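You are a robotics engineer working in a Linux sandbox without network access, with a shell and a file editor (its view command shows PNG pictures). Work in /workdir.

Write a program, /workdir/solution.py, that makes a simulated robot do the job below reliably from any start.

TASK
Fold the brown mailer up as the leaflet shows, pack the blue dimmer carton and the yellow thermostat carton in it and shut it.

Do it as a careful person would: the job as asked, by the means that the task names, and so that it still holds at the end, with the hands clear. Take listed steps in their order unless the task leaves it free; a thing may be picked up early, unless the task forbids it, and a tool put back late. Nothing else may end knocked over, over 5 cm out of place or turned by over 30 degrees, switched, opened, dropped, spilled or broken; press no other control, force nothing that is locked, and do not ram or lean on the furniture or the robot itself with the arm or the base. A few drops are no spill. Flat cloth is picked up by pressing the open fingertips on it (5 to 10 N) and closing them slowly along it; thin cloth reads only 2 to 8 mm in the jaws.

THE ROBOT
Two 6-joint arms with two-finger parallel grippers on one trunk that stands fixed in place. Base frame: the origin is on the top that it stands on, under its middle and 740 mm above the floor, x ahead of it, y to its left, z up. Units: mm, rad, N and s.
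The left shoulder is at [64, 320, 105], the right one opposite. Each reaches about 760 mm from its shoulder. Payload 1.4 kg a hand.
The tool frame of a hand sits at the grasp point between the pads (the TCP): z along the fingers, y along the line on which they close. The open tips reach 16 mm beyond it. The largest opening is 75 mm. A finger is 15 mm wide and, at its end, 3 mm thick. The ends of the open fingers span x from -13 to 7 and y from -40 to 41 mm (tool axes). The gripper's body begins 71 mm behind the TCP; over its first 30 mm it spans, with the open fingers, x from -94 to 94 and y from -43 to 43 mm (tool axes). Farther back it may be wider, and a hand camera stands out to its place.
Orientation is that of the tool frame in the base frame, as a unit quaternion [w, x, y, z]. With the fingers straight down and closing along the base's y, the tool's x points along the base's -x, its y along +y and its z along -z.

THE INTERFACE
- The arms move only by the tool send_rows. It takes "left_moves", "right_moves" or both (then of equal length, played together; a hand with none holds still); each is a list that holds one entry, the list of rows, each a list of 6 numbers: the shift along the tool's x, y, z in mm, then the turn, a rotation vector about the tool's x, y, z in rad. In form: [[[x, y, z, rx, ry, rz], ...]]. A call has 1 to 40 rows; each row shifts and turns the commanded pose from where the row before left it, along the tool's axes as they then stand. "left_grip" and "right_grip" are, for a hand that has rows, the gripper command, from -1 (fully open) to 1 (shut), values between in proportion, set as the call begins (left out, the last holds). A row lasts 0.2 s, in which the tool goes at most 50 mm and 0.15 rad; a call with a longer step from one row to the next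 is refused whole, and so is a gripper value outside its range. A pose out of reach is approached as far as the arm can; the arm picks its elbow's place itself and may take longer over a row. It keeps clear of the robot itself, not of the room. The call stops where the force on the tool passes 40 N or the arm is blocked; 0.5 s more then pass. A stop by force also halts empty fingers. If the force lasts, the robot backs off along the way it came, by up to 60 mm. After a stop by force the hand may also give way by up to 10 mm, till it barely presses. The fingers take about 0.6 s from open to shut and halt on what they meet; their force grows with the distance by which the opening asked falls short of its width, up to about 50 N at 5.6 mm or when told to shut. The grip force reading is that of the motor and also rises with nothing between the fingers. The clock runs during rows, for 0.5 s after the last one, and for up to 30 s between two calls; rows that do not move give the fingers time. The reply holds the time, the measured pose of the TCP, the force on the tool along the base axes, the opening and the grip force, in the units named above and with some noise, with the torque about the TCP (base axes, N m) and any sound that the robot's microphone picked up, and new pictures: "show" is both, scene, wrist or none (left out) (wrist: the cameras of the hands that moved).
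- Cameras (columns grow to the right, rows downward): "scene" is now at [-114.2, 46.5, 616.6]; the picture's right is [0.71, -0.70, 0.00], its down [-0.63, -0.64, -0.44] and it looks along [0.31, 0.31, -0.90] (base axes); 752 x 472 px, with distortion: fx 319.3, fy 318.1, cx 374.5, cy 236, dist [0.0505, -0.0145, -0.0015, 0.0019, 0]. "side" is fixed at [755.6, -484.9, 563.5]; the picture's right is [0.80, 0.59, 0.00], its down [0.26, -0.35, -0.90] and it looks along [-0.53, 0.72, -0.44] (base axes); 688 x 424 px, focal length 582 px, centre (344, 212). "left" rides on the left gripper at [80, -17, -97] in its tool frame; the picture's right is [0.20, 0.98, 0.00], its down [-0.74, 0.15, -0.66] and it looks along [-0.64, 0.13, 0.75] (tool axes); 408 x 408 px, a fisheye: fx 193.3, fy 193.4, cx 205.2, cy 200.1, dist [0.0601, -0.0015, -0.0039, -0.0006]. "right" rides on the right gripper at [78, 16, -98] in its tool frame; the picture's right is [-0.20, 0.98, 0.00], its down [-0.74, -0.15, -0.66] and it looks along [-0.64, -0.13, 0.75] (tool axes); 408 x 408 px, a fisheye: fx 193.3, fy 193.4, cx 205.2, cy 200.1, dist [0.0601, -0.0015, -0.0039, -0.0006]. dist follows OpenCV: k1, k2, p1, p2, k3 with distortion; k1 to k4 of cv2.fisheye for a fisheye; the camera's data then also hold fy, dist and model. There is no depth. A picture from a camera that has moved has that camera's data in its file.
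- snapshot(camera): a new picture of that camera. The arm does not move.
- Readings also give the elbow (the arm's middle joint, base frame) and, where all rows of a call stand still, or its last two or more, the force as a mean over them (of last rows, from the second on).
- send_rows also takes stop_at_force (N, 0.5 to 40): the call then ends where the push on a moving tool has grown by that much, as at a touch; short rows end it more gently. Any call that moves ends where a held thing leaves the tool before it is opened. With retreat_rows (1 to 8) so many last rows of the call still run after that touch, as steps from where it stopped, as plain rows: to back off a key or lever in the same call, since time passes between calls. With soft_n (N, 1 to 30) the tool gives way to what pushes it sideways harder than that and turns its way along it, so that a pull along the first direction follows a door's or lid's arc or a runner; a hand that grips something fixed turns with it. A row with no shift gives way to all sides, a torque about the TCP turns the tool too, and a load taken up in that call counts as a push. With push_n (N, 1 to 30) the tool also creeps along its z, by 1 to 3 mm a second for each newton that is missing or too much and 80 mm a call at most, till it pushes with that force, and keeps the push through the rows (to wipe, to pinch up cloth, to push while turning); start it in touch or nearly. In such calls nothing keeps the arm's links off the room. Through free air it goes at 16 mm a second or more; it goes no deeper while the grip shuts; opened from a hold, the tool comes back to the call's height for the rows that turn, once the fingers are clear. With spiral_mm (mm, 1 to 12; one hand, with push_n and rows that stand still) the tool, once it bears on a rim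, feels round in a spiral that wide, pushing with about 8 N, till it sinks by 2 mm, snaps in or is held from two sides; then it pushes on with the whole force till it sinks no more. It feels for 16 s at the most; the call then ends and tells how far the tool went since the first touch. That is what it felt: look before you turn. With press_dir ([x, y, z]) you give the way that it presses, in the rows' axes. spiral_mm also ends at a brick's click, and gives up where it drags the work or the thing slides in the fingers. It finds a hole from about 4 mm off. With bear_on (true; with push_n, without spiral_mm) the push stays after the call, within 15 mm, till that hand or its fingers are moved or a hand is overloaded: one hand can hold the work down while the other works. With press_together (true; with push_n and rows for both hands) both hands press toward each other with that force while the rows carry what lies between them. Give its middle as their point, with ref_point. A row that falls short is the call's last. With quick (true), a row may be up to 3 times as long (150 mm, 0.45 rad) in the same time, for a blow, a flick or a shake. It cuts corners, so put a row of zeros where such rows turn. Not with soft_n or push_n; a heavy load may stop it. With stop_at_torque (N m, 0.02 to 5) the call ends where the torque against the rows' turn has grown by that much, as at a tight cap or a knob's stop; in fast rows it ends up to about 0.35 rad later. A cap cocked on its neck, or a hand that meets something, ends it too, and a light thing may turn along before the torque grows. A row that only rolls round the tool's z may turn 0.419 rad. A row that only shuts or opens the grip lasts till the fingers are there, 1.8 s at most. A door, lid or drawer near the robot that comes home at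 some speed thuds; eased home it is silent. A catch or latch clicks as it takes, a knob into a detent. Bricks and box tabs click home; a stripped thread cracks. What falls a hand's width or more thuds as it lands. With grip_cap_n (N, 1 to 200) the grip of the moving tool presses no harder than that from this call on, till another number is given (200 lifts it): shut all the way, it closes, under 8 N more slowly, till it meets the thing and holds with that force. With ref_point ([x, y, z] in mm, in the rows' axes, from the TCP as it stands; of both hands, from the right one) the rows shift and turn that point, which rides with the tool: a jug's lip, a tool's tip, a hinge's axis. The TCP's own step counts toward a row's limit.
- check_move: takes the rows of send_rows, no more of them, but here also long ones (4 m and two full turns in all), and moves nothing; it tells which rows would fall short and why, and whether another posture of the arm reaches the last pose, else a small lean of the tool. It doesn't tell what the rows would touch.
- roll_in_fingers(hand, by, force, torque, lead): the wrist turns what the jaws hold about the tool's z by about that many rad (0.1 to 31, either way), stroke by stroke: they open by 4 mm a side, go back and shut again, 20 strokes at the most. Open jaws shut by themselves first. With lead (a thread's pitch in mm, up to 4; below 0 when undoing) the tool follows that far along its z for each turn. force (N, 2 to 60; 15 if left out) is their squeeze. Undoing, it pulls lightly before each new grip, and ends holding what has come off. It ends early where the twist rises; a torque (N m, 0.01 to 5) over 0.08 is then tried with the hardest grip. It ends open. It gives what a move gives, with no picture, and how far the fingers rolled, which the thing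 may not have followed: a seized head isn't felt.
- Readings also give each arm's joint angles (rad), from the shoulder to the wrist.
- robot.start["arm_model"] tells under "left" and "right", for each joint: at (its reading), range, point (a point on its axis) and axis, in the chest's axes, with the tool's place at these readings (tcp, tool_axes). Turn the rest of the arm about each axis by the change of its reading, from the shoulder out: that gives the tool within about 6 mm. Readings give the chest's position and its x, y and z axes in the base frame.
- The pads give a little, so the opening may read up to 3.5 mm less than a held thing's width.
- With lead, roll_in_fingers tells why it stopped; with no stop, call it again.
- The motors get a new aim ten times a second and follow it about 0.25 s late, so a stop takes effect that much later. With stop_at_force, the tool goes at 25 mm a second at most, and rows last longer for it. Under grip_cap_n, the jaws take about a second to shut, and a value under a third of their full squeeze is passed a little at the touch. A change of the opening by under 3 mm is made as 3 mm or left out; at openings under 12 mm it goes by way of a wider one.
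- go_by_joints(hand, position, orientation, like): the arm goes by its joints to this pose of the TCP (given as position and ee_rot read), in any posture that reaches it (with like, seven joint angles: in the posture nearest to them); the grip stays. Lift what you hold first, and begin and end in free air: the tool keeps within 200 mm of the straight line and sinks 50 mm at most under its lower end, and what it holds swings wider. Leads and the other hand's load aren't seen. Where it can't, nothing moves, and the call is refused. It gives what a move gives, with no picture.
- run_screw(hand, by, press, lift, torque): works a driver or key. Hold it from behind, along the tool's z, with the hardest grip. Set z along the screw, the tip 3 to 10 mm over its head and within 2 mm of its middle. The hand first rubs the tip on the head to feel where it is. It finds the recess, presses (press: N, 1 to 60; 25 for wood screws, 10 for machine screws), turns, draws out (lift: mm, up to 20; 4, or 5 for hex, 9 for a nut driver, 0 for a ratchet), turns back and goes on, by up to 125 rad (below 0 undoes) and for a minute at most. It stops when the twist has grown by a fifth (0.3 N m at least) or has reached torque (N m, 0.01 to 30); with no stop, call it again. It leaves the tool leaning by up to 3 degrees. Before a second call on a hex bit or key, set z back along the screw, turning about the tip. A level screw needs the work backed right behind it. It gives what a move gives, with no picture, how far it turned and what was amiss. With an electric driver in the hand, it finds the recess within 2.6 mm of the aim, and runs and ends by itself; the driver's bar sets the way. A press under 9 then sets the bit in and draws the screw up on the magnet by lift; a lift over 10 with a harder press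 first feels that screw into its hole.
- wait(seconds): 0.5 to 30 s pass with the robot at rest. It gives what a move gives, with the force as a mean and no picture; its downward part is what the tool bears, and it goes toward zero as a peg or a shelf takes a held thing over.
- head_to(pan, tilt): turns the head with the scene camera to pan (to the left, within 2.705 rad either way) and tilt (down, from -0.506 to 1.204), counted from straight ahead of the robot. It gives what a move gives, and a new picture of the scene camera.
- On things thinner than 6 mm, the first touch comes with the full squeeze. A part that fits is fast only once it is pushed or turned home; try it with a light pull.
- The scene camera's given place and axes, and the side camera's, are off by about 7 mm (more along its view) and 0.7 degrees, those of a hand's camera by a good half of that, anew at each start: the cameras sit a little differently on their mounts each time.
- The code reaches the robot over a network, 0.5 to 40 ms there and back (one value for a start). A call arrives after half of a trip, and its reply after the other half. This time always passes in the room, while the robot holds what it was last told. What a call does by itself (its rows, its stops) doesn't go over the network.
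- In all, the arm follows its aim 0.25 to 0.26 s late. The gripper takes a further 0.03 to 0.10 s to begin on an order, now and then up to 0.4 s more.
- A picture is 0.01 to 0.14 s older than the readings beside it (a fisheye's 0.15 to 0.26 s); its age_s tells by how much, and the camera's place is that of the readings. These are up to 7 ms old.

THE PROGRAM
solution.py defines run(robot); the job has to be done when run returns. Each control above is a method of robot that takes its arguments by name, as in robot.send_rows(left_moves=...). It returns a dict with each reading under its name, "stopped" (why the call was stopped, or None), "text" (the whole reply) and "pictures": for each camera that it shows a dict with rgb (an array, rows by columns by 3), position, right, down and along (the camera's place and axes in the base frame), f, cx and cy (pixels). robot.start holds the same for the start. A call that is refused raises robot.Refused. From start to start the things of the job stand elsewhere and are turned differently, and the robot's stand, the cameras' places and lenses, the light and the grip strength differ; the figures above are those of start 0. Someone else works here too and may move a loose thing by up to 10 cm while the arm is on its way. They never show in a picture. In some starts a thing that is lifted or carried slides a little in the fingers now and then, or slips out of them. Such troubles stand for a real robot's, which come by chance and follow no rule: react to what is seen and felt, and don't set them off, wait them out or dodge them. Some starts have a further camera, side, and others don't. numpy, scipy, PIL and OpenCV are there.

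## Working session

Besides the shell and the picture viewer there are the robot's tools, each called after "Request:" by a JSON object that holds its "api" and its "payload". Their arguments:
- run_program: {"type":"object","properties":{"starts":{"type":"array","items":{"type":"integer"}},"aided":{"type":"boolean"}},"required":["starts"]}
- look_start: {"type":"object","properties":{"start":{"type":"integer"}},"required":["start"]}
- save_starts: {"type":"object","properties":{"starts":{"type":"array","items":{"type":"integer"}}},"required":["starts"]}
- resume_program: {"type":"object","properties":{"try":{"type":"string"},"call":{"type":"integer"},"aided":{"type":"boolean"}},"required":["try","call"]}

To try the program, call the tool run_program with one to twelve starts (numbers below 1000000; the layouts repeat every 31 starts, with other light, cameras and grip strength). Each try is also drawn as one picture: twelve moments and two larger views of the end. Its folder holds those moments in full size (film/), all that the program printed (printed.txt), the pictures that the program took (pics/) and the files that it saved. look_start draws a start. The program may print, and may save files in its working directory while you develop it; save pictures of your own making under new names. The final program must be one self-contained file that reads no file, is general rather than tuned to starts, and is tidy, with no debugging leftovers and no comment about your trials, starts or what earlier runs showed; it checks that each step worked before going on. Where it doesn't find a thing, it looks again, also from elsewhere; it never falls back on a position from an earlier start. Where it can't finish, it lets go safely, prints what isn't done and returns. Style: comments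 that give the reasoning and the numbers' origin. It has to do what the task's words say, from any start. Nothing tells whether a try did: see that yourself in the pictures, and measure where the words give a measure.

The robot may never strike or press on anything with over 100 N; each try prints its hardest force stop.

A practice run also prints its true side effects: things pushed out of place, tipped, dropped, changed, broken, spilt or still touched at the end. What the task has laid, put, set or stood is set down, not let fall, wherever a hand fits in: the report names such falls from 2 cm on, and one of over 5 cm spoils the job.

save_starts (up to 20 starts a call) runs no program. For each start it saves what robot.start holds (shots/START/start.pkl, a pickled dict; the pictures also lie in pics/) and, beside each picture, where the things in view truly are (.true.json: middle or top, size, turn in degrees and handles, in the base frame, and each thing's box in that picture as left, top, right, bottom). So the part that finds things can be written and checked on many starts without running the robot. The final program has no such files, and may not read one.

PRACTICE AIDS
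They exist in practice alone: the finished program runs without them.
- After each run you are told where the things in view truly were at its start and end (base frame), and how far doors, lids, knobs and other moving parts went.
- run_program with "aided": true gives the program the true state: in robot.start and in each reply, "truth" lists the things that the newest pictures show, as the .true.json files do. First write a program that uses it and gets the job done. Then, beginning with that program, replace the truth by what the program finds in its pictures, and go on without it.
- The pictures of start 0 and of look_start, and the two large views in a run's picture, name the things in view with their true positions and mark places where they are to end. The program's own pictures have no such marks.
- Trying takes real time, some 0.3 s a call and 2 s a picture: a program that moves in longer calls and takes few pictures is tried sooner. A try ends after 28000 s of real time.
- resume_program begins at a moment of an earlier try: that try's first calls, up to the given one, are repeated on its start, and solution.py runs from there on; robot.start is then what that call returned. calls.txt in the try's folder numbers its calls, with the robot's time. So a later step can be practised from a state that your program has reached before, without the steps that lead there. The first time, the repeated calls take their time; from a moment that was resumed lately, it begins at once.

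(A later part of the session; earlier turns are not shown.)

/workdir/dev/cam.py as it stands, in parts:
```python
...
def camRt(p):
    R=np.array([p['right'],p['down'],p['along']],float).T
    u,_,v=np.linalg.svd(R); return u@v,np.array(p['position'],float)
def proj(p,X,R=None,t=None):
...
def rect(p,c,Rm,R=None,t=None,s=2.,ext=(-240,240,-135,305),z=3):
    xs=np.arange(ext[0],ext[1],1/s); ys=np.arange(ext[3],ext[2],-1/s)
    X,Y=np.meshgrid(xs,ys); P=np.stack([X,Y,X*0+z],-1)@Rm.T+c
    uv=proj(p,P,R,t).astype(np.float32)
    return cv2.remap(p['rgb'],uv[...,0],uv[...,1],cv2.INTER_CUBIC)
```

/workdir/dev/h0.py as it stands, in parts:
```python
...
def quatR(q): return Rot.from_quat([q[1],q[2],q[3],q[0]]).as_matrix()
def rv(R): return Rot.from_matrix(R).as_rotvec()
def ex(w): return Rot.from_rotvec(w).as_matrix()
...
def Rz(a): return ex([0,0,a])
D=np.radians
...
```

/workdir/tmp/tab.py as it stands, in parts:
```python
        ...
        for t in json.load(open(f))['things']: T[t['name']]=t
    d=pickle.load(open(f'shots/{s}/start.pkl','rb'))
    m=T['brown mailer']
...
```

View /workdir/tmp/m0.png

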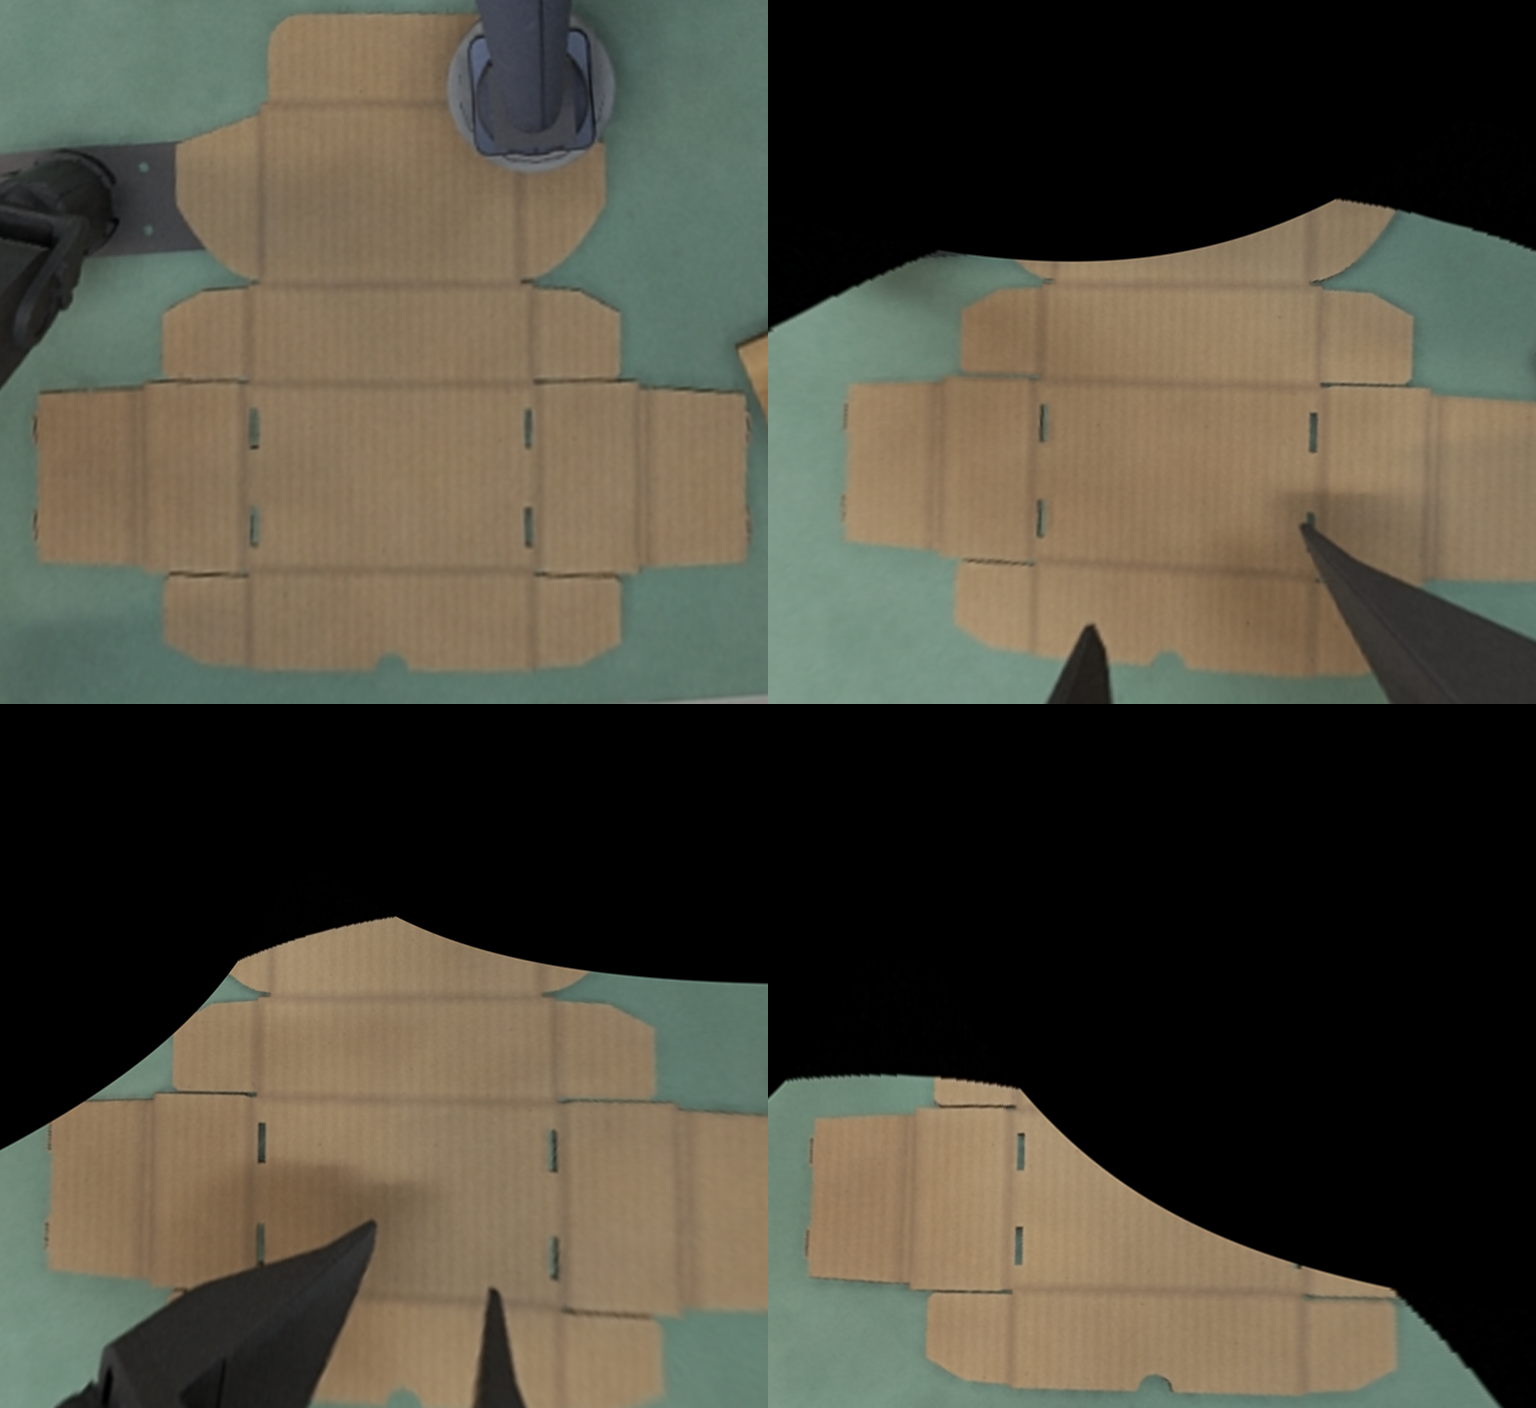

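```bash
cd /workdir; cat > dev/fit0.py <<'E'
import numpy as np,cv2,pickle,sys
sys.path.insert(0,'dev')
from h0 import *
from cam import *
from scipy.ndimage import map_coordinates as mc
HALF=[(10,-121),(90,-121),(119,-118),(145,-104),(145,-64),None,(147,-59),(156,-59),None,(163,-56),(223,-53),(223,53),(163,56),None,(156,59),(147,59),None,(145,64),(145,104),(119,118),None,(100,127.5),(116,141),(135,172),(135,207),(84,226),None,(77,238),(77,278),(71,288),(63,291),(0,291)]
SL=[[(83.5,18),(83.5,42),(89,42),(89,18),(83.5,18)],[(83.5,-42),(83.5,-18),(89,-18),(89,-42),(83.5,-42)]]
def samples(half=HALF,sl=SL,d=4):
    P=[];N=[];I=[]
    for j,line in enumerate([half]+sl):
      for i,(a,b) in enumerate(zip(line,line[1:])):
        if a is None or b is None: continue
        a=np.array(a,float);b=np.array(b,float);L=np.linalg.norm(b-a);n=np.array([b[1]-a[1],a[0]-b[0]])/L
        k=max(1,int(L/d))
        for u in (np.arange(k)+.5)/k:
            for s in(1,-1): P.append((a+(b-a)*u)*[s,1]);N.append(n*[s,1]);I.append(j*100+i)
    return np.array(P),np.array(N),np.array(I)
def feat(p):
    a=cv2.GaussianBlur(p['rgb'].astype(np.float32),(0,0),.7)+6
    return (a[...,0]-a[...,1])
def fit(p,c,Rm,R,t,S,ranges=(20,12,7,4,3,2.5)):
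    P,N,I=S; a=cv2.GaussianBlur(p['rgb'].astype(np.float32),(0,0),.7)+6
    F=np.log(a[...,0]/a[...,1])
    for rg in ranges:
        tc=Rm.T@(t-c); z=np.where(((tc[:2]-P)*N).sum(1)>0,0,3.)
        X=np.c_[P,z]@Rm.T+c; n3=np.c_[N,0*z]@Rm.T; t3=np.cross([0,0,1],n3)
        uv=proj(p,X,R,t); tn=proj(p,X+t3,R,t)-uv; nn=np.c_[tn[:,1],-tn[:,0]]; nn/=np.linalg.norm(nn,axis=1)[:,None]+1e-9
        dn=((proj(p,X+n3,R,t)-uv)*nn).sum(1); nn*=np.sign(dn)[:,None]; dn=abs(dn)
        s=np.arange(-rg-2,rg+2.01,.5); q=uv[:,None]+nn[:,None]*s[:,None]
        v=mc(F,[q[...,1],q[...,0]],order=1,cval=np.nan)
        lum=mc(a[...,1],[q[...,1],q[...,0]],order=1,cval=0)
        g=np.nan_to_num(v[:,:-4]-v[:,4:]); g=g[:,2:-2]
        g*=(np.nan_to_num(v[:,:-8])>.1)&(np.nan_to_num(v[:,8:])<-.06)&(lum[:,8:]>35)
        s=s[4:-4]; k=g.argmax(1); ok=(g.max(1)>.1)&(k>0)&(k<len(s)-1); k=np.clip(k,1,len(s)-2); i=np.arange(len(k))
        w=np.clip(g-.5*g.max(1)[:,None],0,None)*(abs(np.arange(len(s))-k[:,None])<4)
        d=(w*s).sum(1)/(w.sum(1)+1e-9)
        if rg>5: ok&=I<100
        if ok.sum()<25: return None
        tg=uv+nn*d[:,None]
        for it in range(4):
            f=lambda x:((proj(p,X[ok],ex(x[3:]/200)@R,t+x[:3])-tg[ok])*nn[ok]).sum(1)
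            r=f(np.zeros(6));J=np.array([(f(e*.01)-r)/.01 for e in np.eye(6)]).T
            w=1/(1+(r/(rg/4))**2); Hs=J.T@(J*w[:,None])
            x=-np.linalg.solve(Hs+np.eye(6)*1e-3,J.T@(w*r)); R=ex(x[3:]/200)@R;t=t+x[:3]
    return R,t,r,ok,dn,np.linalg.inv(Hs+np.eye(6)*1e-6)
if __name__=='__main__':
    L=pickle.load(open('runs/005_start27/log.pkl','rb'))
    P=[p for t,r,c in L for n,p in r.get('pictures',{}).items() if (t=='cal' or n=='scene')]
    c=np.array([246,-106,0.]);Rm=Rz(D(86)); S=samples(); acc=[];W=[]
    for i,p in enumerate(P):
        R,t=camRt(p); o=fit(p,c,Rm,R,t,S)
        if o is None: print(i,None);continue
        print(i,o[3].sum(),round(np.median(abs(o[2])),2),np.round(o[1]-t,1),np.round(np.degrees(rv(o[0]@R.T)),1))
        if np.median(abs(o[2]))<.6 and o[3].sum()>100:
            im=rect(p,c,Rm,o[0],o[1],s=3.,ext=(-240,240,-135,305)).astype(np.float32)
            xs=np.arange(-240,240,1/3); ys=np.arange(305,-135,-1/3);X,Y=np.meshgrid(xs,ys); Q=np.stack([X,Y,X*0],-1)@Rm.T+c-o[1]
            d=np.linalg.norm(Q,axis=-1); w=(p['f']*abs(Q[...,2])/d/d)**4*cv2.erode((np.abs(np.log((im[...,0]+5)/(im[...,1]+5)))>.1).astype(np.uint8)|(im[...,1]>90),np.ones((1,1)))*cv2.erode((im.max(-1)>70).astype(np.uint8),np.ones((9,9)))
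            acc.append(im*w[...,None]);W.append(w)
    A=sum(acc);W=sum(W); A=A+A[:,::-1];W=W+W[:,::-1]
    im=np.clip(A/(W[...,None]+1e-9),0,255).astype(np.uint8)[:,:,::-1].copy()
    for line in [HALF]+SL:
        for a,b in zip(line,line[1:]):
            if a and b: cv2.line(im,(int((a[0]+240)*3),int((305-a[1])*3)),(int((b[0]+240)*3),int((305-b[1])*3)),(0,0,255),1)
    cv2.imwrite('tmp/a.png',im)
E
python3 dev/fit0.py
```

```text
0 325 0.38 [ 3.7 -0.7  4.4] [-0.2 -0.  -0.2]
1 325 0.41 [ 5.3 -0.5  4.6] [-0.3  0.1 -0.1]
2 325 0.45 [4.  0.6 3.5] [-0.4 -0.1 -0.1]
3 124 0.3 [ 6.5 -0.4 -4. ] [ 1.  -1.1  1.6]
4 225 0.3 [-8.3 -2.6 -0.3] [ 1.3 -3.3  1.5]
5 170 0.32 [-8.4 -5.  -1.4] [ 1.5 -3.1  1.4]
6 203 0.22 [-7.7 -6.9  0.2] [ 2.  -2.8  1.4]
7 164 0.28 [-7.4 -7.1  0.3] [ 1.9 -2.7  1.2]
8 151 0.33 [-6.  -0.5  3.9] [ 2.3 -2.3  1.1]
9 136 0.23 [-5.7 -3.2  4.6] [ 3.  -1.3  1.3]
10 138 0.25 [-2.5 -8.8  7.1] [ 4.1 -1.6  0.7]
11 151 0.35 [-5.3  0.   6.7] [ 2.7 -1.5  1.3]
12 149 0.36 [-2.8 -0.   5.3] [ 3.3 -2.   0.9]
13 179 0.35 [ -2.9 -10.4   2.5] [ 2.9 -1.8  1.2]
14 52 0.22 [ -4.3 -17.2   7.4] [ 4.  -0.8  2.7]
15 None
16 None
17 26 0.26 [23.7 -7.  37.2] [ 7.2  1.3 -1.7]
18 None
19 245 0.25 [ 5.6 -0.6  1.5] [-3.6  0.3  1.4]
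20 110 0.19 [-2.9  6.8 14.4] [-5.6  0.9  1.3]
21 210 0.24 [ 5.3 -1.  -0.9] [-3.   1.8  0.4]
22 150 0.19 [2.5 2.3 0.8] [-1.6  1.9  0.5]
23 184 0.27 [ 3.9 -2.3  2.2] [-2.5  1.9  1.1]
24 136 0.1 [-0.4  2.1  5. ] [-1.4  2.8  0.7]
25 168 0.2 [-1.  -1.2  7.3] [-2.4  2.5  0.5]
26 177 0.31 [8.1 2.5 2.5] [-1.3  2.6  1.2]
27 152 0.42 [ 3.1 -2.   6.8] [-3.2  0.9  1.2]
28 137 0.18 [ 2.7 -5.   4.1] [-2.7  0.6  1.2]
29 93 0.15 [-7.   3.4 -3.4] [-1.3  0.3  0.8]
30 160 0.17 [-1.  -4.1  3.3] [-4.2  0.9  0.6]
31 125 0.34 [2.  3.2 4.2] [-2.6  0.9  1.8]
32 148 0.37 [1.5 2.9 4.8] [-2.8  0.5  1.1]
33 143 0.33 [ 1.7 -3.3 -4.7] [-3.2  1.5  1.6]
34 129 0.18 [ 4.6 -3.7 -0.1] [-3.3  0.4  1.9]
```

View /workdir/tmp/a.png

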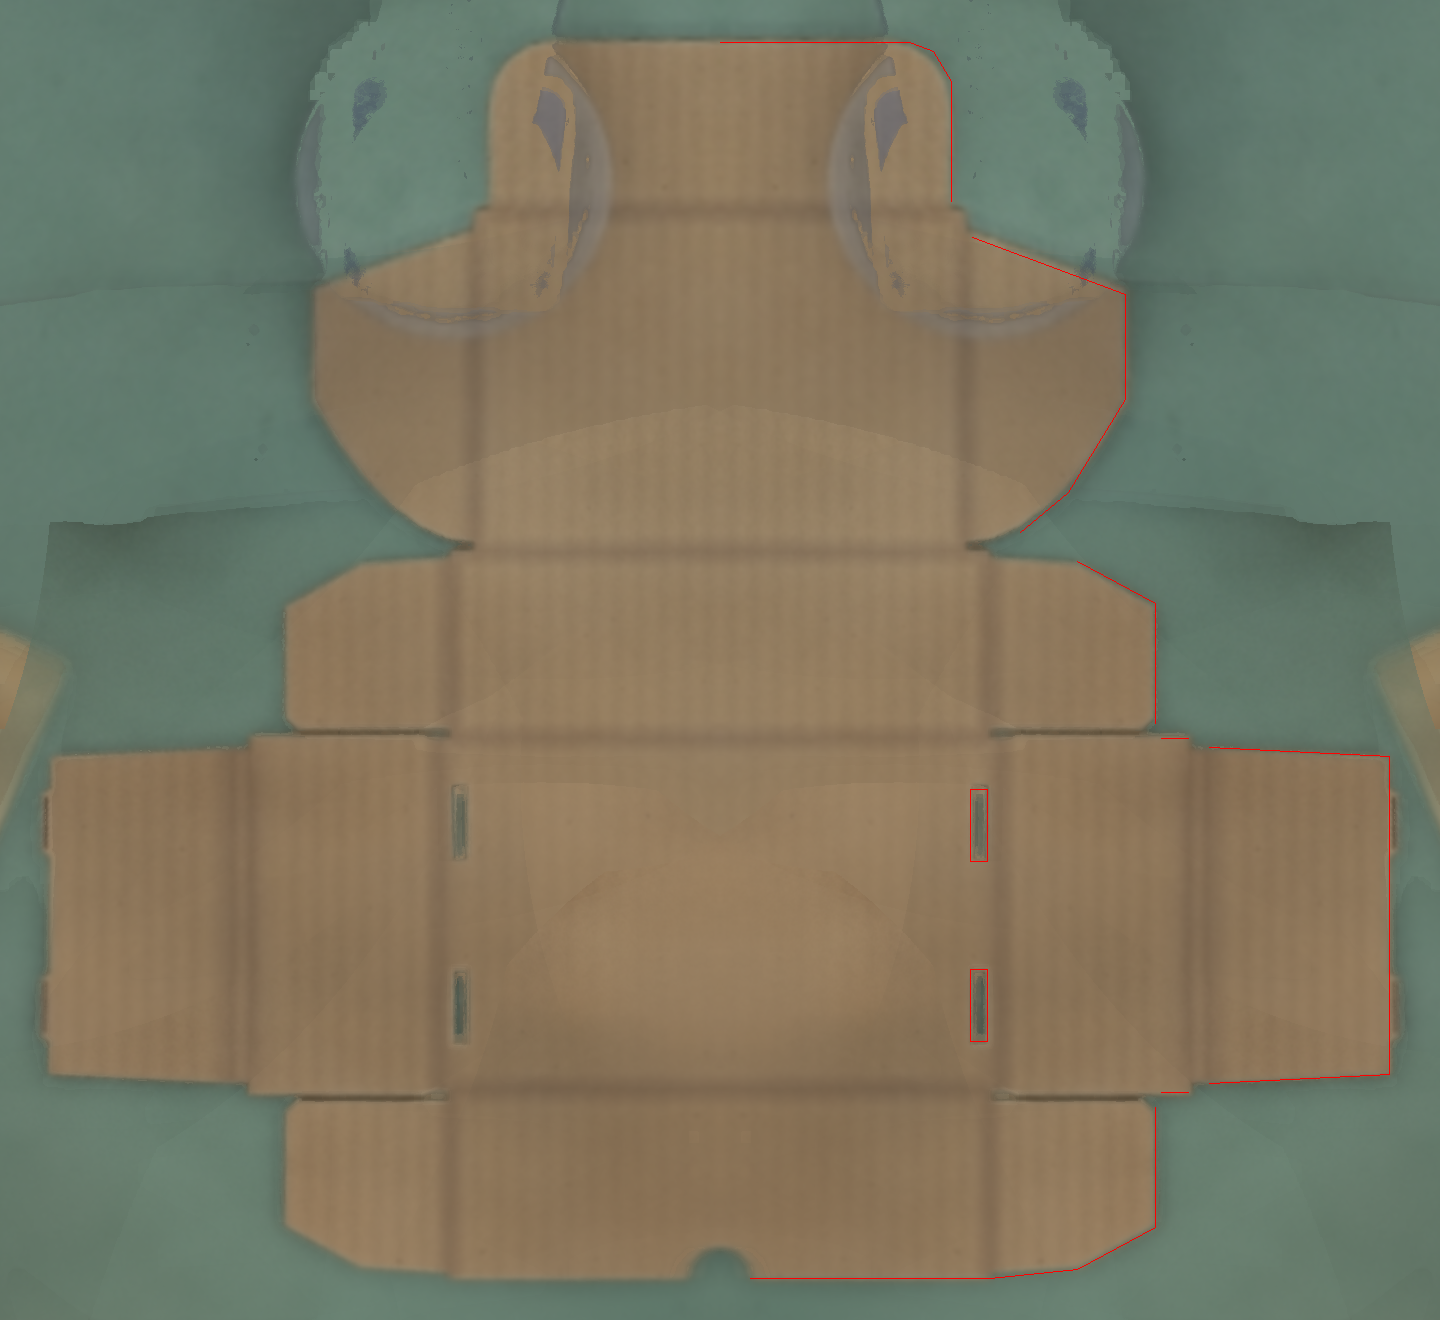

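```bash
cd /workdir; cat > dev/arm.py <<'E'
import numpy as np
from scipy.spatial.transform import Rotation as Rot
def ex(w): return Rot.from_rotvec(w).as_matrix()
def rv(R): return Rot.from_matrix(R).as_rotvec()
PT=np.array([[60,0,64],[80,0,105],[80,0,369],[20,0,614],[20,0,688],[20,0,723.]]);TCP=np.array([64,0,854.3])
LO=np.array([-2.58309,-1.53589,.03491,-1.53589,-1.53589,-2.05949]);HI=np.array([3.01942,2.05949,3.05433,1.53589,1.53589,2.05949])
AX=np.array([[0,0,1],[0,1,0],[0,1,0],[0,1,0],[1,0,0],[0,0,1.]])
def qof(r,h):
    q=np.array(r[h+'_joint angles'])[[0,1,3,4,5,6]]-[0,0,0,0,np.pi/2,0]
    return q*([-1,1,1,1,-1,-1] if h=='left' else 1)
COM=np.array([[70,0,90],[80,0,237],[45,0,490],[5,0,665],[15,0,705],[20,0,770.]]);MASS=np.array([.12,1.24,.85,.46,.35,.75])
def fk(q,h):
    R=np.eye(3);t=np.array([0,300. if h=='left' else -300.,0]);P=[];A=[];C=[]
    for k in range(6):
        P.append(R@PT[k]+t);A.append(R@AX[k]);r=ex(AX[k]*q[k]);t=t+R@(PT[k]-r@PT[k]);R=R@r;C.append(R@COM[k]+t)
    P=np.array(P);A=np.array(A);C=np.array(C)
    tau=np.array([A[k]@np.cross(C[k:]-P[k],[0,0,-9.81e-3]).T@MASS[k:] for k in range(6)])
    return R@TCP+t,R,P,A,tau
E
cat > dev/cal0.py <<'E'
import sys;sys.path.insert(0,'dev')
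from fit0 import *
from arm import *
import fit0
from scipy.optimize import least_squares
np.set_printoptions(precision=2,suppress=True,linewidth=160)
HALF=[(10,-121.3),(90,-121.3),None,(91,-119.5),(119.5,-117.3),(145,-103.5),(145,-64.5),None,(147,-60),(156,-60),None,(163,-56),(223,-53),(223,-42),None,(223,-18),(223,18),None,(223,42),(223,53),(163,56),None,(156,60),(147,60),None,(145,64.5),(145,103.5),(119.5,117.3),None,(100,129),(116,143.5),(128,160),(135.5,173),(135.5,208),(83,227),None,(77,238),(77,270),(74,281),(66,289),(55,291.5),(0,291.5)]
SL=[[(84.2,18),(84.2,43),(89.3,43),(89.3,18),(84.2,18)],[(84.2,-43),(84.2,-18),(89.3,-18),(89.3,-43),(84.2,-43)]]
S=samples(HALF,SL)
L=pickle.load(open(sys.argv[1]+'/log.pkl','rb'))
m=[t for t in L[0][1]['truth'] if t['name']=='brown mailer'][0]
c=np.array(m['centre'])*[1,1,0];Rm=Rz(D(m['yaw']))
for h in('left','right'):
    Dt=[]
    for t,r,cm in L:
        if t=='cal' and h in r['pictures']:
            p=r['pictures'][h];R,t=camRt(p);o=fit(p,c,Rm,R,t,S)
            if o is None or o[3].sum()<100: continue
            q=qof(r,h);pp,RR,P,A,tau=fk(q,h)
            p0=np.array(r[h+'_position']);R0=quatR(r[h+'_ee_rot'])
            Dt.append((q,tau,R0.T@(t-p0),R0.T@R,o[0],o[1],np.linalg.cholesky(np.linalg.inv(o[5]*.25+np.eye(6)*.1)).T,p0-pp,rv(R0@RR.T)))
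    print(h,len(Dt),'fk err',np.std([d[7] for d in Dt],0),np.mean([d[7] for d in Dt],0),'tau range',np.min([d[1] for d in Dt],0),np.max([d[1] for d in Dt],0))
    def res(x,mode,raw=False):
        out=[];Rw=[]
        for q,tau,ct,cR,R,t,W,dp,dw in Dt:
            dq=x[:6]+x[6:12]*tau*(mode>0)+x[12:18]*np.tanh(tau/.1)*(mode>1)
            p,RR,_,_,_=fk(q+np.radians(dq),h);p=p+dp;RR=ex(dw)@RR
            tp=p+RR@(ct+x[18:21]);Rp=RR@ex(np.radians(x[21:24]))@cR
            e=np.r_[tp-t,rv(Rp@R.T)*200];out.append(W@e)
            Rw.append(np.r_[e[:3]+np.cross(e[3:]/200,p-tp),np.degrees(e[3:]/200)])
        if raw:return np.array(Rw)
        return np.r_[np.concatenate(out),x[:6]/2,x[6:12]/2,x[12:18]/1,x[18:21]/3,x[21:24]/.3]
    for mode in(0,1,2):
        o=least_squares(res,np.zeros(24),args=(mode,));x=o.x
        print(mode,round(o.cost),'off',x[:6],'flex',x[6:12],'bl',x[12:18],'cam',x[18:],'\n   rms',res(x,mode,True).std(0))
    print(res(x,2,True))
E
python3 dev/cal0.py runs/005_start27
```

```text
left 11 fk err [0.28 0.22 0.24] [0.   0.04 0.05] tau range [ 0.    7.49  4.47 -0.4  -0.08 -0.  ] [ 0.   10.38  5.52  0.64  0.15  0.  ]
0 216 off [-0.5   0.5   0.43 -0.43 -2.67 -2.4 ] flex [-0.  0. -0.  0.  0. -0.] bl [ 0. -0. -0. -0. -0.  0.] cam [-5.08 -2.11 -2.31 -0.51  0.15  0.01] 
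   rms [1.27 1.52 1.3  0.37 0.24 0.29]
1 141 off [-0.54 -0.08 -1.08 -0.23 -2.74 -2.45] flex [-0.    0.06  0.24  1.17 -2.54  0.  ] bl [-0. -0.  0.  0. -0.  0.] cam [-4.95 -2.99 -0.65  0.06  0.13  0.03] 
   rms [0.94 1.12 1.42 0.34 0.3  0.27]
2 140 off [-0.54 -0.06 -0.89 -0.18 -2.74 -2.45] flex [ 0.    0.06  0.24  0.97 -2.52  0.  ] bl [ 0.   -0.02 -0.22  0.1  -0.   -0.  ] cam [-4.95 -3.   -0.62  0.06  0.14  0.03] 
   rms [0.97 1.12 1.43 0.34 0.29 0.26]
[[-0.8  -1.11 -0.55  0.35 -0.4   0.8 ]
 [-1.04 -1.06  1.35 -0.05  0.02 -0.25]
 [-0.28  0.04  0.81 -0.08  0.14  0.24]
 [ 1.35 -0.42  0.04  0.31  0.35 -0.08]
 [ 0.84  0.51  0.28  0.18  0.13  0.13]
 [ 0.39  0.34  1.36  0.01 -0.27 -0.09]
 [-0.31  2.85 -0.15 -0.13 -0.18  0.01]
 [-0.91  1.14 -1.44 -0.82 -0.25  0.04]
 [ 0.5   0.77  0.16  0.26 -0.26 -0.13]
 [-2.21 -1.08  0.05 -0.47  0.15  0.08]
 [ 0.46  0.01 -3.99 -0.14  0.61  0.16]]
right 15 fk err [0.26 0.24 0.2 ] [ 0.03 -0.01  0.  ] tau range [ 0.    2.53  4.09 -0.64 -0.32 -0.  ] [0.   9.25 5.59 0.76 0.33 0.  ]
0 1154 off [-0.09  1.42 -1.46  2.8   2.17 -0.84] flex [-0.  0.  0. -0.  0. -0.] bl [-0. -0.  0. -0.  0. -0.] cam [-1.79  3.83 -0.45 -0.59 -0.16 -0.25] 
   rms [1.84 2.83 2.73 0.57 0.46 0.26]
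1 781 off [-0.27  2.94 -4.71  2.75  1.94 -1.03] flex [ 0.   -0.17  0.6  -0.18 -1.64  0.  ] bl [ 0. -0.  0.  0. -0.  0.] cam [-0.82  4.77 -1.05 -0.36 -0.24 -0.25] 
   rms [1.41 2.85 1.93 0.66 0.36 0.24]
2 749 off [-0.28  2.39 -3.52  2.72  1.89 -1.05] flex [-0.   -0.17  0.55  0.3   1.06  0.  ] bl [-0.    0.6  -0.88 -0.22 -0.66 -0.  ] cam [-0.97  4.86 -1.14 -0.4  -0.3  -0.25] 
   rms [1.44 2.74 1.91 0.65 0.36 0.25]
[[-2.71  2.69 -0.38  0.93  0.11 -0.13]
 [ 2.15 -3.9  -5.74  1.9  -0.04 -0.35]
 [-0.58  2.84  1.72  0.26  0.29 -0.38]
 [ 0.43 -3.16 -0.78  0.01 -0.34 -0.3 ]
 [-0.51  0.9  -0.14 -0.75 -0.24 -0.15]
 [-1.4  -3.37 -0.94 -0.21  0.55 -0.05]
 [-0.8   0.87 -0.6   0.18 -0.36  0.25]
 [-3.23 -2.88  0.41  0.13 -0.91 -0.23]
 [-2.39  2.47  1.27  0.26 -0.23  0.16]
 [-2.29  3.93  3.2  -0.8   0.14 -0.19]
 [ 0.69  1.34 -0.04  0.09 -0.51 -0.22]
 [-2.42 -4.3   0.3   0.4  -0.26  0.1 ]
 [-2.32 -1.99 -0.62  0.24  0.05  0.34]
 [-0.31 -1.55  2.03 -0.47  0.29  0.06]
 [-0.57  1.98 -0.55  0.82  0.05  0.44]]
```

```bash
cd /workdir; cat > tmp/g.py <<'E'
import sys;sys.path.insert(0,'dev')
from h0 import *
from cam import *
C=[]
for s in range(31):
    d=pickle.load(open(f'shots/{s}/start.pkl','rb'))
    for cam in('side','scene'):
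      p=d['pictures'][cam]
      for h in('left','right'):
        P=np.array(d[h+'_position']);R=quatR(d[h+'_ee_rot']);v=R.T@(p['position']-(P-R[:,2]*60));L=np.linalg.norm(v)
        uv=proj(p,P);H_,W_=p['rgb'].shape[:2]
        if 20<uv[0]<W_-20 and 60<uv[1]<H_-10: C.append((s,cam,h,v/L,p['f']/L,p,P,R))
def view(c,ax):
    s,cam,h,v,sc,p,P,R=c
    a=np.arange(-130,130,1/2.);z=np.arange(-240,30,1/2.);A,Z=np.meshgrid(a,z)
    if ax==1: Q=np.stack([A,A*0+np.sign(v[1])*38,Z],-1)
    else: Q=np.stack([A*0,A,Z],-1)
    uv=proj(p,Q@R.T+P).astype(np.float32);im=cv2.remap(p['rgb'],uv[...,0],uv[...,1],cv2.INTER_CUBIC)
    im=(255*(im/255.)**.55).astype(np.uint8)[:,:,::-1].copy()
    for k in range(-120,130,20):
        for z in range(-240,30,20): cv2.circle(im,((k+130)*2,(z+240)*2),1 if k or z else 3,(0,0,255),-1)
    cv2.putText(im,f'{s} {h} {np.round(v,2)}',(5,15),0,.5,(0,255,255));return im
a=sorted(C,key=lambda c:-abs(c[3][1])**6*c[4])[:3];b=sorted(C,key=lambda c:-abs(c[3][0])**6*c[4])[:3]
cv2.imwrite('tmp/a.png',np.vstack([np.hstack([view(c,1) for c in a]),np.hstack([view(c,0) for c in b])]))
E
python3 tmp/g.py
```

```text
(no output)
```

View /workdir/tmp/a.png

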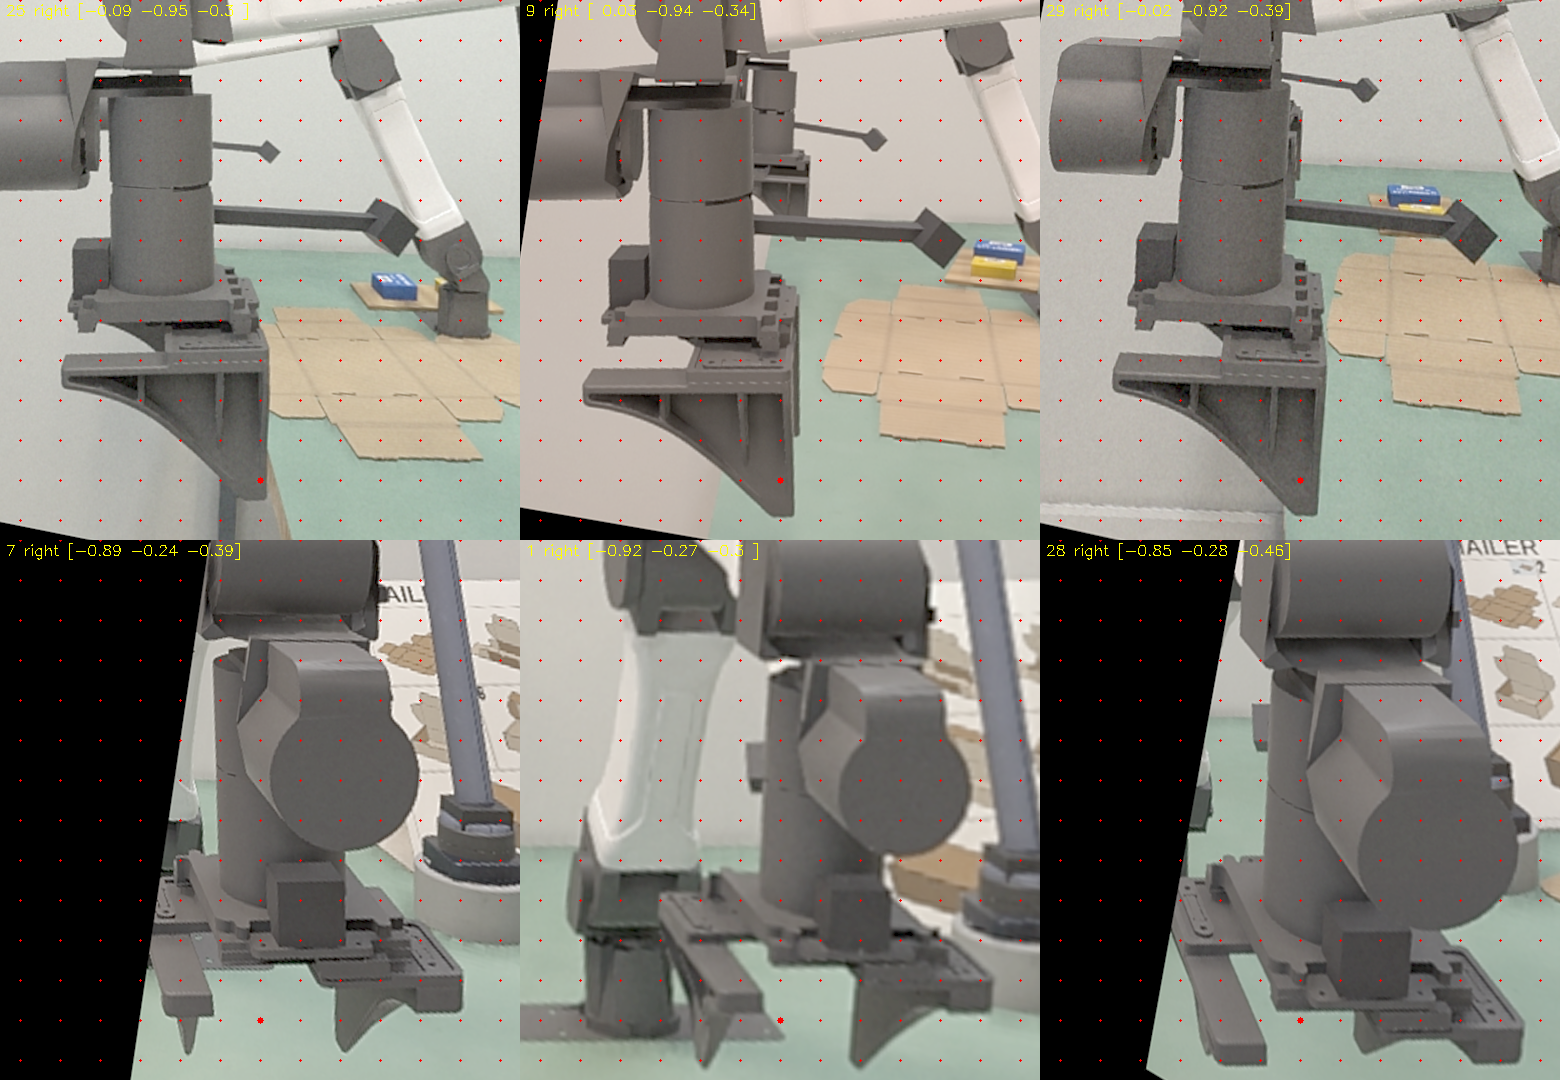

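```bash
cd /workdir; cat > dev/h1.py <<'E'
import numpy as np, pickle, time, os, cv2
from scipy.spatial.transform import Rotation as Rot
from scipy.ndimage import map_coordinates as mc
from scipy.optimize import least_squares
np.set_printoptions(precision=1,suppress=True,linewidth=200)
def quatR(q): return Rot.from_quat([q[1],q[2],q[3],q[0]]).as_matrix()
def rv(R): return Rot.from_matrix(R).as_rotvec()
def ex(w): return cv2.Rodrigues(np.array(w,float))[0]
DOWN=np.diag([-1.,1,-1]); D=np.radians
def Rz(a): return ex([0,0,a])
def Rx(a): return ex([a,0,0])
def Ry(a): return ex([0,a,0])
def V(*a): return np.array(a,float)
def unit(v): return np.array(v,float)/np.linalg.norm(v)
LO=np.array([-2.58309,-1.53589,.03491,-1.53589,-1.53589,-2.05949]);HI=np.array([3.01942,2.05949,3.05433,1.53589,1.53589,2.05949])
BASE={'left':V(60,300,105),'right':V(60,-300,105)}
def qof(r,h):
    q=np.array(r[h+'_joint angles'])[[0,1,3,4,5,6]]-[0,0,0,0,np.pi/2,0]
    return q*([-1,1,1,1,-1,-1] if h=='left' else 1)
def fk(q,h):
    a=q[1];b=a+q[2];c=b+q[3]
    r=20+264*np.sin(a)+245*np.sin(b)-60*np.cos(b)+74*np.sin(c); z=264*np.cos(a)+245*np.cos(b)+60*np.sin(b)+74*np.cos(c)
    R=Rz(q[0])@Ry(c)@Rx(q[4])@Rz(q[5])
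    return BASE[h]+V(r*np.cos(q[0]),r*np.sin(q[0]),z)+R@V(44,0,166.3),R
def ik(p,R,h):
    W=p-R@V(44,0,166.3)-BASE[h]; q1=np.arctan2(W[1],W[0]); M=Rz(-q1)@R
    q5=-np.arcsin(np.clip(M[1,2],-1,1)); c=np.arctan2(M[0,2],M[2,2])%(2*np.pi); q6=np.arctan2(M[1,0],M[1,1])
    r=np.hypot(W[0],W[1])-20-74*np.sin(c); z=W[2]-74*np.cos(c); L3=np.hypot(245,60); d=np.hypot(r,z)
    e=np.arccos(np.clip((d*d-264**2-L3**2)/(2*264*L3),-1,1)); a=np.arctan2(r,z)-np.arctan2(L3*np.sin(e),264+L3*np.cos(e))
    q3=e+np.arctan2(60,245); q=V(q1,a,q3,c-a-q3,q5,q6)
    return q,min((q-LO).min(),(HI-q).min(),(510-d)/100)
def axes(z,x=None,y=None):
    z=unit(z)
    if x is not None: x=unit(x-z*np.dot(x,z)); y=np.cross(z,x)
    else: y=unit(y-z*np.dot(y,z)); x=np.cross(y,z)
    return np.array([x,y,z]).T
def camRt(p):
    R=np.array([p['right'],p['down'],p['along']],float).T
    u,_,v=np.linalg.svd(R); return u@v,np.array(p['position'],float)
def proj(p,X,R=None,t=None):
    if R is None: R,t=camRt(p)
    c=(np.asarray(X,float)-t)@R
    d=p.get('dist'); fy=p.get('fy',p['f'])
    if p.get('model')=='fisheye':
        r=np.hypot(c[...,0],c[...,1])+1e-9; th=np.arctan2(r,c[...,2]); t2=th*th
        k=th*(1+t2*(d[0]+t2*(d[1]+t2*(d[2]+t2*d[3]))))/r
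        x,y=c[...,0]*k,c[...,1]*k; ok=th<1.3
    else:
        z=np.maximum(c[...,2],1e-3); x,y=c[...,0]/z,c[...,1]/z; r2=x*x+y*y; ok=(c[...,2]>1)&(r2<2.6)
        if d is not None:
            k=1+r2*(d[0]+r2*(d[1]+r2*d[4]))
            x,y=x*k+2*d[2]*x*y+d[3]*(r2+2*x*x),y*k+d[2]*(r2+2*y*y)+2*d[3]*x*y
    uv=np.stack([p['f']*x+p['cx'],fy*y+p['cy']],-1)
    return np.where(ok[...,None],uv,-1e4)
HALF=[(10,-121.3),(90,-121.3),None,(91,-119.5),(119.5,-117.3),(145,-103.5),(145,-64.5),None,(147,-60),(156,-60),None,(163,-56),(223,-53),(223,-42),None,(223,-18),(223,18),None,(223,42),(223,53),(163,56),None,(156,60),(147,60),None,(145,64.5),(145,103.5),(119.5,117.3),None,(100,129),(116,143.5),(128,160),(135.5,173),(135.5,208),(83,227),None,(77,238),(77,270),(74,281),(66,289),(55,291.5),(0,291.5)]
SL=[[(84.2,18),(84.2,43),(89.3,43),(89.3,18),(84.2,18)],[(84.2,-43),(84.2,-18),(89.3,-18),(89.3,-43),(84.2,-43)]]
def samples(half=HALF,sl=SL,d=4):
    P=[];N=[];I=[]
    for j,line in enumerate([half]+sl):
      for i,(a,b) in enumerate(zip(line,line[1:])):
        if a is None or b is None: continue
        a=np.array(a,float);b=np.array(b,float);L=np.linalg.norm(b-a);n=np.array([b[1]-a[1],a[0]-b[0]])/L
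        k=max(1,int(L/d))
        for u in (np.arange(k)+.5)/k:
            for s in(1,-1): P.append((a+(b-a)*u)*[s,1]);N.append(n*[s,1]);I.append(j*100+i)
    return np.array(P),np.array(N),np.array(I)
SAMP=samples()
def fit(p,c,Rm,R,t,S=SAMP,ranges=(20,12,7,4,3,2.5)):
    P,N,I=S; a=cv2.GaussianBlur(p['rgb'].astype(np.float32),(0,0),.7)+6
    F=np.log(a[...,0]/a[...,1])
    for rg in ranges:
        tc=Rm.T@(t-c); z=np.where(((tc[:2]-P)*N).sum(1)>0,0,3.)
        X=np.c_[P,z]@Rm.T+c; n3=np.c_[N,0*z]@Rm.T; t3=np.cross([0,0,1],n3)
        uv=proj(p,X,R,t); tn=proj(p,X+t3,R,t)-uv; nn=np.c_[tn[:,1],-tn[:,0]]; nn/=np.linalg.norm(nn,axis=1)[:,None]+1e-9
        dn=((proj(p,X+n3,R,t)-uv)*nn).sum(1); nn*=np.sign(dn)[:,None]; dn=abs(dn)
        s=np.arange(-rg-2,rg+2.01,.5); q=uv[:,None]+nn[:,None]*s[:,None]
        v=mc(F,[q[...,1],q[...,0]],order=1,cval=np.nan)
        lum=mc(a[...,1],[q[...,1],q[...,0]],order=1,cval=0)
        g=np.nan_to_num(v[:,:-4]-v[:,4:]); g=g[:,2:-2]
        g*=(np.nan_to_num(v[:,:-8])>.1)&(np.nan_to_num(v[:,8:])<-.06)&(lum[:,8:]>35)
        s=s[4:-4]; k=g.argmax(1); ok=(g.max(1)>.1)&(k>0)&(k<len(s)-1); k=np.clip(k,1,len(s)-2)
        w=np.clip(g-.5*g.max(1)[:,None],0,None)*(abs(np.arange(len(s))-k[:,None])<4)
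        d=(w*s).sum(1)/(w.sum(1)+1e-9)
        if rg>5: ok&=I<100
        if ok.sum()<25: return None
        tg=uv+nn*d[:,None]
        for it in range(4):
            f=lambda x:((proj(p,X[ok],ex(x[3:]/200)@R,t+x[:3])-tg[ok])*nn[ok]).sum(1)
            r=f(np.zeros(6));J=np.array([(f(e*.01)-r)/.01 for e in np.eye(6)]).T
            w=1/(1+(r/(rg/4))**2); Hs=J.T@(J*w[:,None])
            x=-np.linalg.solve(Hs+np.eye(6)*1e-3,J.T@(w*r)); R=ex(x[3:]/200)@R;t=t+x[:3]
    return R,t,r,ok,dn,np.linalg.inv(Hs+np.eye(6)*1e-6)
TIP=V(1.5,0,16)
HANDS=('left','right')
class H:
    """poses are (tip, R) in true space"""
    def __init__(s,robot,off=None):
        s.r=robot; st=robot.start; s.last=dict(st); s.log=[]; s.n=0
        s.cmd={h:(np.array(st[h+'_position']),quatR(st[h+'_ee_rot'])) for h in HANDS}
        s.off={h:D(off[h]) if off else np.zeros(6) for h in HANDS}
        s.T={}; s.note('start',st); s.out=open('out.txt','w')
    def p(s,*a): print(*a,file=s.out,flush=True)
    def note(s,tag,r):
        s.last.update(r)
        if r.get('truth'): s.T={t['name'].replace('brown mailer ',''):t for t in r['truth']}
        if 'brown mailer' in s.T: s.M=s.T['brown mailer']
        s.log.append((tag,{k:v for k,v in r.items()},{h:(c[0].copy(),c[1].copy()) for h,c in s.cmd.items()}))
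    def save(s): pickle.dump(s.log,open('log.pkl','wb'))
    def true(s,h,pose):
        p,R=fk(ik(*pose,h)[0]+s.off[h],h); return p+R@TIP,R
    def pose(s,h): return s.true(h,(np.array(s.last[h+'_position']),quatR(s.last[h+'_ee_rot'])))
    def aim(s,h): return s.true(h,s.cmd[h])
    def raw(s,h,p,R):
        q,m=ik(p-R@TIP,R,h); pose=fk(q-s.off[h],h)
        q,m2=ik(*pose,h)
        if m<-.2 or m2<0.005: raise RuntimeError(f'{h} out of reach {p} {np.degrees(q)} {m2}')
        return pose
    def go(s,tag='',step=25,rstep=.12,hold=0,**kw):
        paths={h:kw.pop(h) for h in HANDS if h in kw}
        paths={h:(p if isinstance(p,list) else [p]) for h,p in paths.items()}
        m=max(1,max(len(p) for p in paths.values())); cur={h:s.aim(h) for h in paths}
        for h in paths:
            if not paths[h]: paths[h]=[cur[h]]
            paths[h]=paths[h]+[paths[h][-1]]*(m-len(paths[h]))
        P={h:[] for h in paths}
        for k in range(m):
            n=max(max(np.linalg.norm(paths[h][k][0]-cur[h][0])/step,np.linalg.norm(rv(cur[h][1].T@paths[h][k][1]))/rstep) for h in paths)
            n=max(1,int(np.ceil(n)))
            for h in paths:
                p,R=paths[h][k]; p=np.array(p,float); w=rv(cur[h][1].T@R)
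                P[h]+=[s.raw(h,cur[h][0]+(p-cur[h][0])*i/n,cur[h][1]@ex(w*i/n)) for i in range(1,n+1)]
                cur[h]=(p,R)
        for h in P: P[h]+=[P[h][-1]]*hold
        N=len(next(iter(P.values()))); show=kw.pop('show',None)
        for a in range(0,N,40):
            args=dict(kw)
            for h in P:
                rows=[];p0,R0=s.cmd[h]
                for p,R in P[h][a:a+40]:
                    rows.append([float(v) for v in np.r_[R0.T@(p-p0),rv(R0.T@R)].round(6)]);p0,R0=p,R
                args[h+'_moves']=[rows]; s.cmd[h]=(p0,R0)
            if show and a+40>=N: args['show']=show
            r=s.r.send_rows(**args); s.n+=1
            if r['stopped'] or 'out of reach' in r['text']:
                for h in P: s.cmd[h]=(np.array(r[h+'_position']),s.cmd[h][1] if 'stop_at_force' in kw else quatR(r[h+'_ee_rot']))
                s.note(tag,r); s.p(tag,'STOP',r['text'].split('\n')[-1][:200] if not r['stopped'] else r['stopped'][:150]); break
            s.note(tag,r)
        s.rep(tag,r,paths)
        return r
    def rep(s,tag,r,hands):
        t=f'{s.n} {tag}:'
        c,Rm=s.frame()
        for h in hands:
            p=s.pose(h)[0]
            t+=f" {h[0]} {Rm.T@(p-c)} e{Rm.T@(p-s.aim(h)[0])} F{Rm.T@np.array(r.get(h+'_mean force',r[h+'_wrist_force']))} w{r[h+'_gripper_width']}"
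        sh=lambda n:''.join(w[0] for w in n.split())
        t+=f" | M{s.M['centre']} {s.M['yaw']} t{s.M['tilt']} "+' '.join(f"{sh(n)}={v['now']:.0f}" for n,v in sorted(s.T.items()) if abs(v.get('now',0))>1.5)
        for l in r['text'].split('\n'):
            if 'sound' in l or 'click' in l or 'heard' in l: t+=' ['+l+']'
        s.p(t)
    def snap(s,cam,tag=''):
        r=s.r.snapshot(camera=cam); s.n+=1; s.note(tag,r); return r
    def wait(s,t,tag='wait'):
        r=s.r.wait(seconds=t); s.n+=1; s.note(tag,r); s.rep(tag,r,()); return r
    def frame(s):
        return np.array(s.M['centre'])*[1,1,0],Rz(D(s.M['yaw']))
def main(f,off=None):
    def run(robot):
        h=H(robot,off)
        try: f(h)
        except Exception as e:
            import traceback; h.p(traceback.format_exc()); print('EXC',e)
        h.save()
    return run
OFF27={'left':V(-.5,.5,.43,-.43,-2.67,-2.4),'right':V(-.09,1.42,-1.46,2.8,2.17,-.84)}
E
cat > tmp/t.py <<'E'
import sys;sys.path.insert(0,'dev')
from h1 import *
d=pickle.load(open('shots/0/start.pkl','rb'))
for h in HANDS:
    p,R=fk(qof(d,h),h);print(p,d[h+'_position'],np.degrees(rv(R.T@quatR(d[h+'_ee_rot']))),np.degrees(ik(p,R,h)[0]-qof(d,h)))
c=V(246,-106,0);Rm=Rz(D(86))
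for th in (0,20,30,45,60):
  for sg in(1,-1):
    R=Rm@axes([0,np.sin(D(th)),-np.cos(D(th))],y=V(0,sg,0))
    for h,x in(('left',50),('right',-50)):
        q,m=ik(c+Rm@V(x,-125,0)-R@V(0,-sg*39,16),R,h);print(th,sg,h,np.degrees(q),round(m,2),Rm.T@R[:,0])
E
python3 tmp/t.py
```

```text
[ 83.  642.5 108.3] [82.8, 642.7, 108.5] [-0.  -0.1 -0.1] [ 0. -0.  0. -0.  0.  0.]
[ 398.3 -296.1  119.2] [398.3, -296.4, 119.3] [ 0. -0. -0.] [ 0. -0.  0. -0.  0.  0.]
0 1 left [ -48.8   36.7   80.9   62.4   -0.  -134.8] -0.29 [-1. -0.  0.]
0 1 right [ 33.9  16.7 110.8  52.5  -0.  -52.1] 0.62 [-1. -0.  0.]
0 -1 left [-56.2  55.1  48.6  76.3  -0.   37.8] 0.17 [1. 0. 0.]
0 -1 right [ 19.6   7.5 122.2  50.3  -0.  113.6] 0.08 [1. 0. 0.]
20 1 left [ -43.3   56.    47.1   92.7   12.5 -127.5] -0.17 [-1. -0.  0.]
20 1 right [ 27.9  32.1  88.5  76.5 -10.4 -59.7] 0.2 [-1. -0.  0.]
20 -1 left [-50.6  74.   13.8 106.2  14.4  45.1] -0.4 [1. 0. 0.]
20 -1 right [ 15.2  24.7 100.   74.2  -6.5 108.1] 0.17 [1. 0. 0.]
30 1 left [ -40.9   74.6   13.8  116.4   17.5 -123.1] -0.5 [-1. -0.  0.]
30 1 right [ 25.5  41.6  75.7  89.4 -14.3 -63.9] -0.02 [-1. -0.  0.]
30 -1 left [-48.3  75.9  13.8 112.8  20.4  49.8] -0.69 [1. 0. 0.]
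30 -1 right [ 13.6  34.3  88.2  86.3  -8.7 105.4] 0.03 [1. 0. 0.]
45 1 left [ -38.1   79.    13.8  126.9   23.4 -115.6] -0.68 [-1. -0.  0.]
45 1 right [ 22.7  58.5  52.5 110.8 -18.5 -70.4] -0.4 [-1. -0.  0.]
45 -1 left [-45.2  79.7  13.8 123.5  27.8  58.2] -1.1 [1. 0. 0.]
45 -1 right [ 11.8  49.8  69.  105.1 -11.1 101.3] -0.3 [1. 0. 0.]
60 1 left [ -36.    84.2   13.8  137.8   27.3 -107.3] -0.97 [-1. -0.  0.]
60 1 right [ 20.7  83.5  13.8 140.3 -21.2 -77. ] -0.91 [-1. -0.  0.]
60 -1 left [-43.   84.4  13.8 135.2  33.   68. ] -1.46 [1. 0. 0.]
60 -1 right [ 10.5  67.8  45.5 125.9 -12.5  97.4] -0.66 [1. 0. 0.]
```

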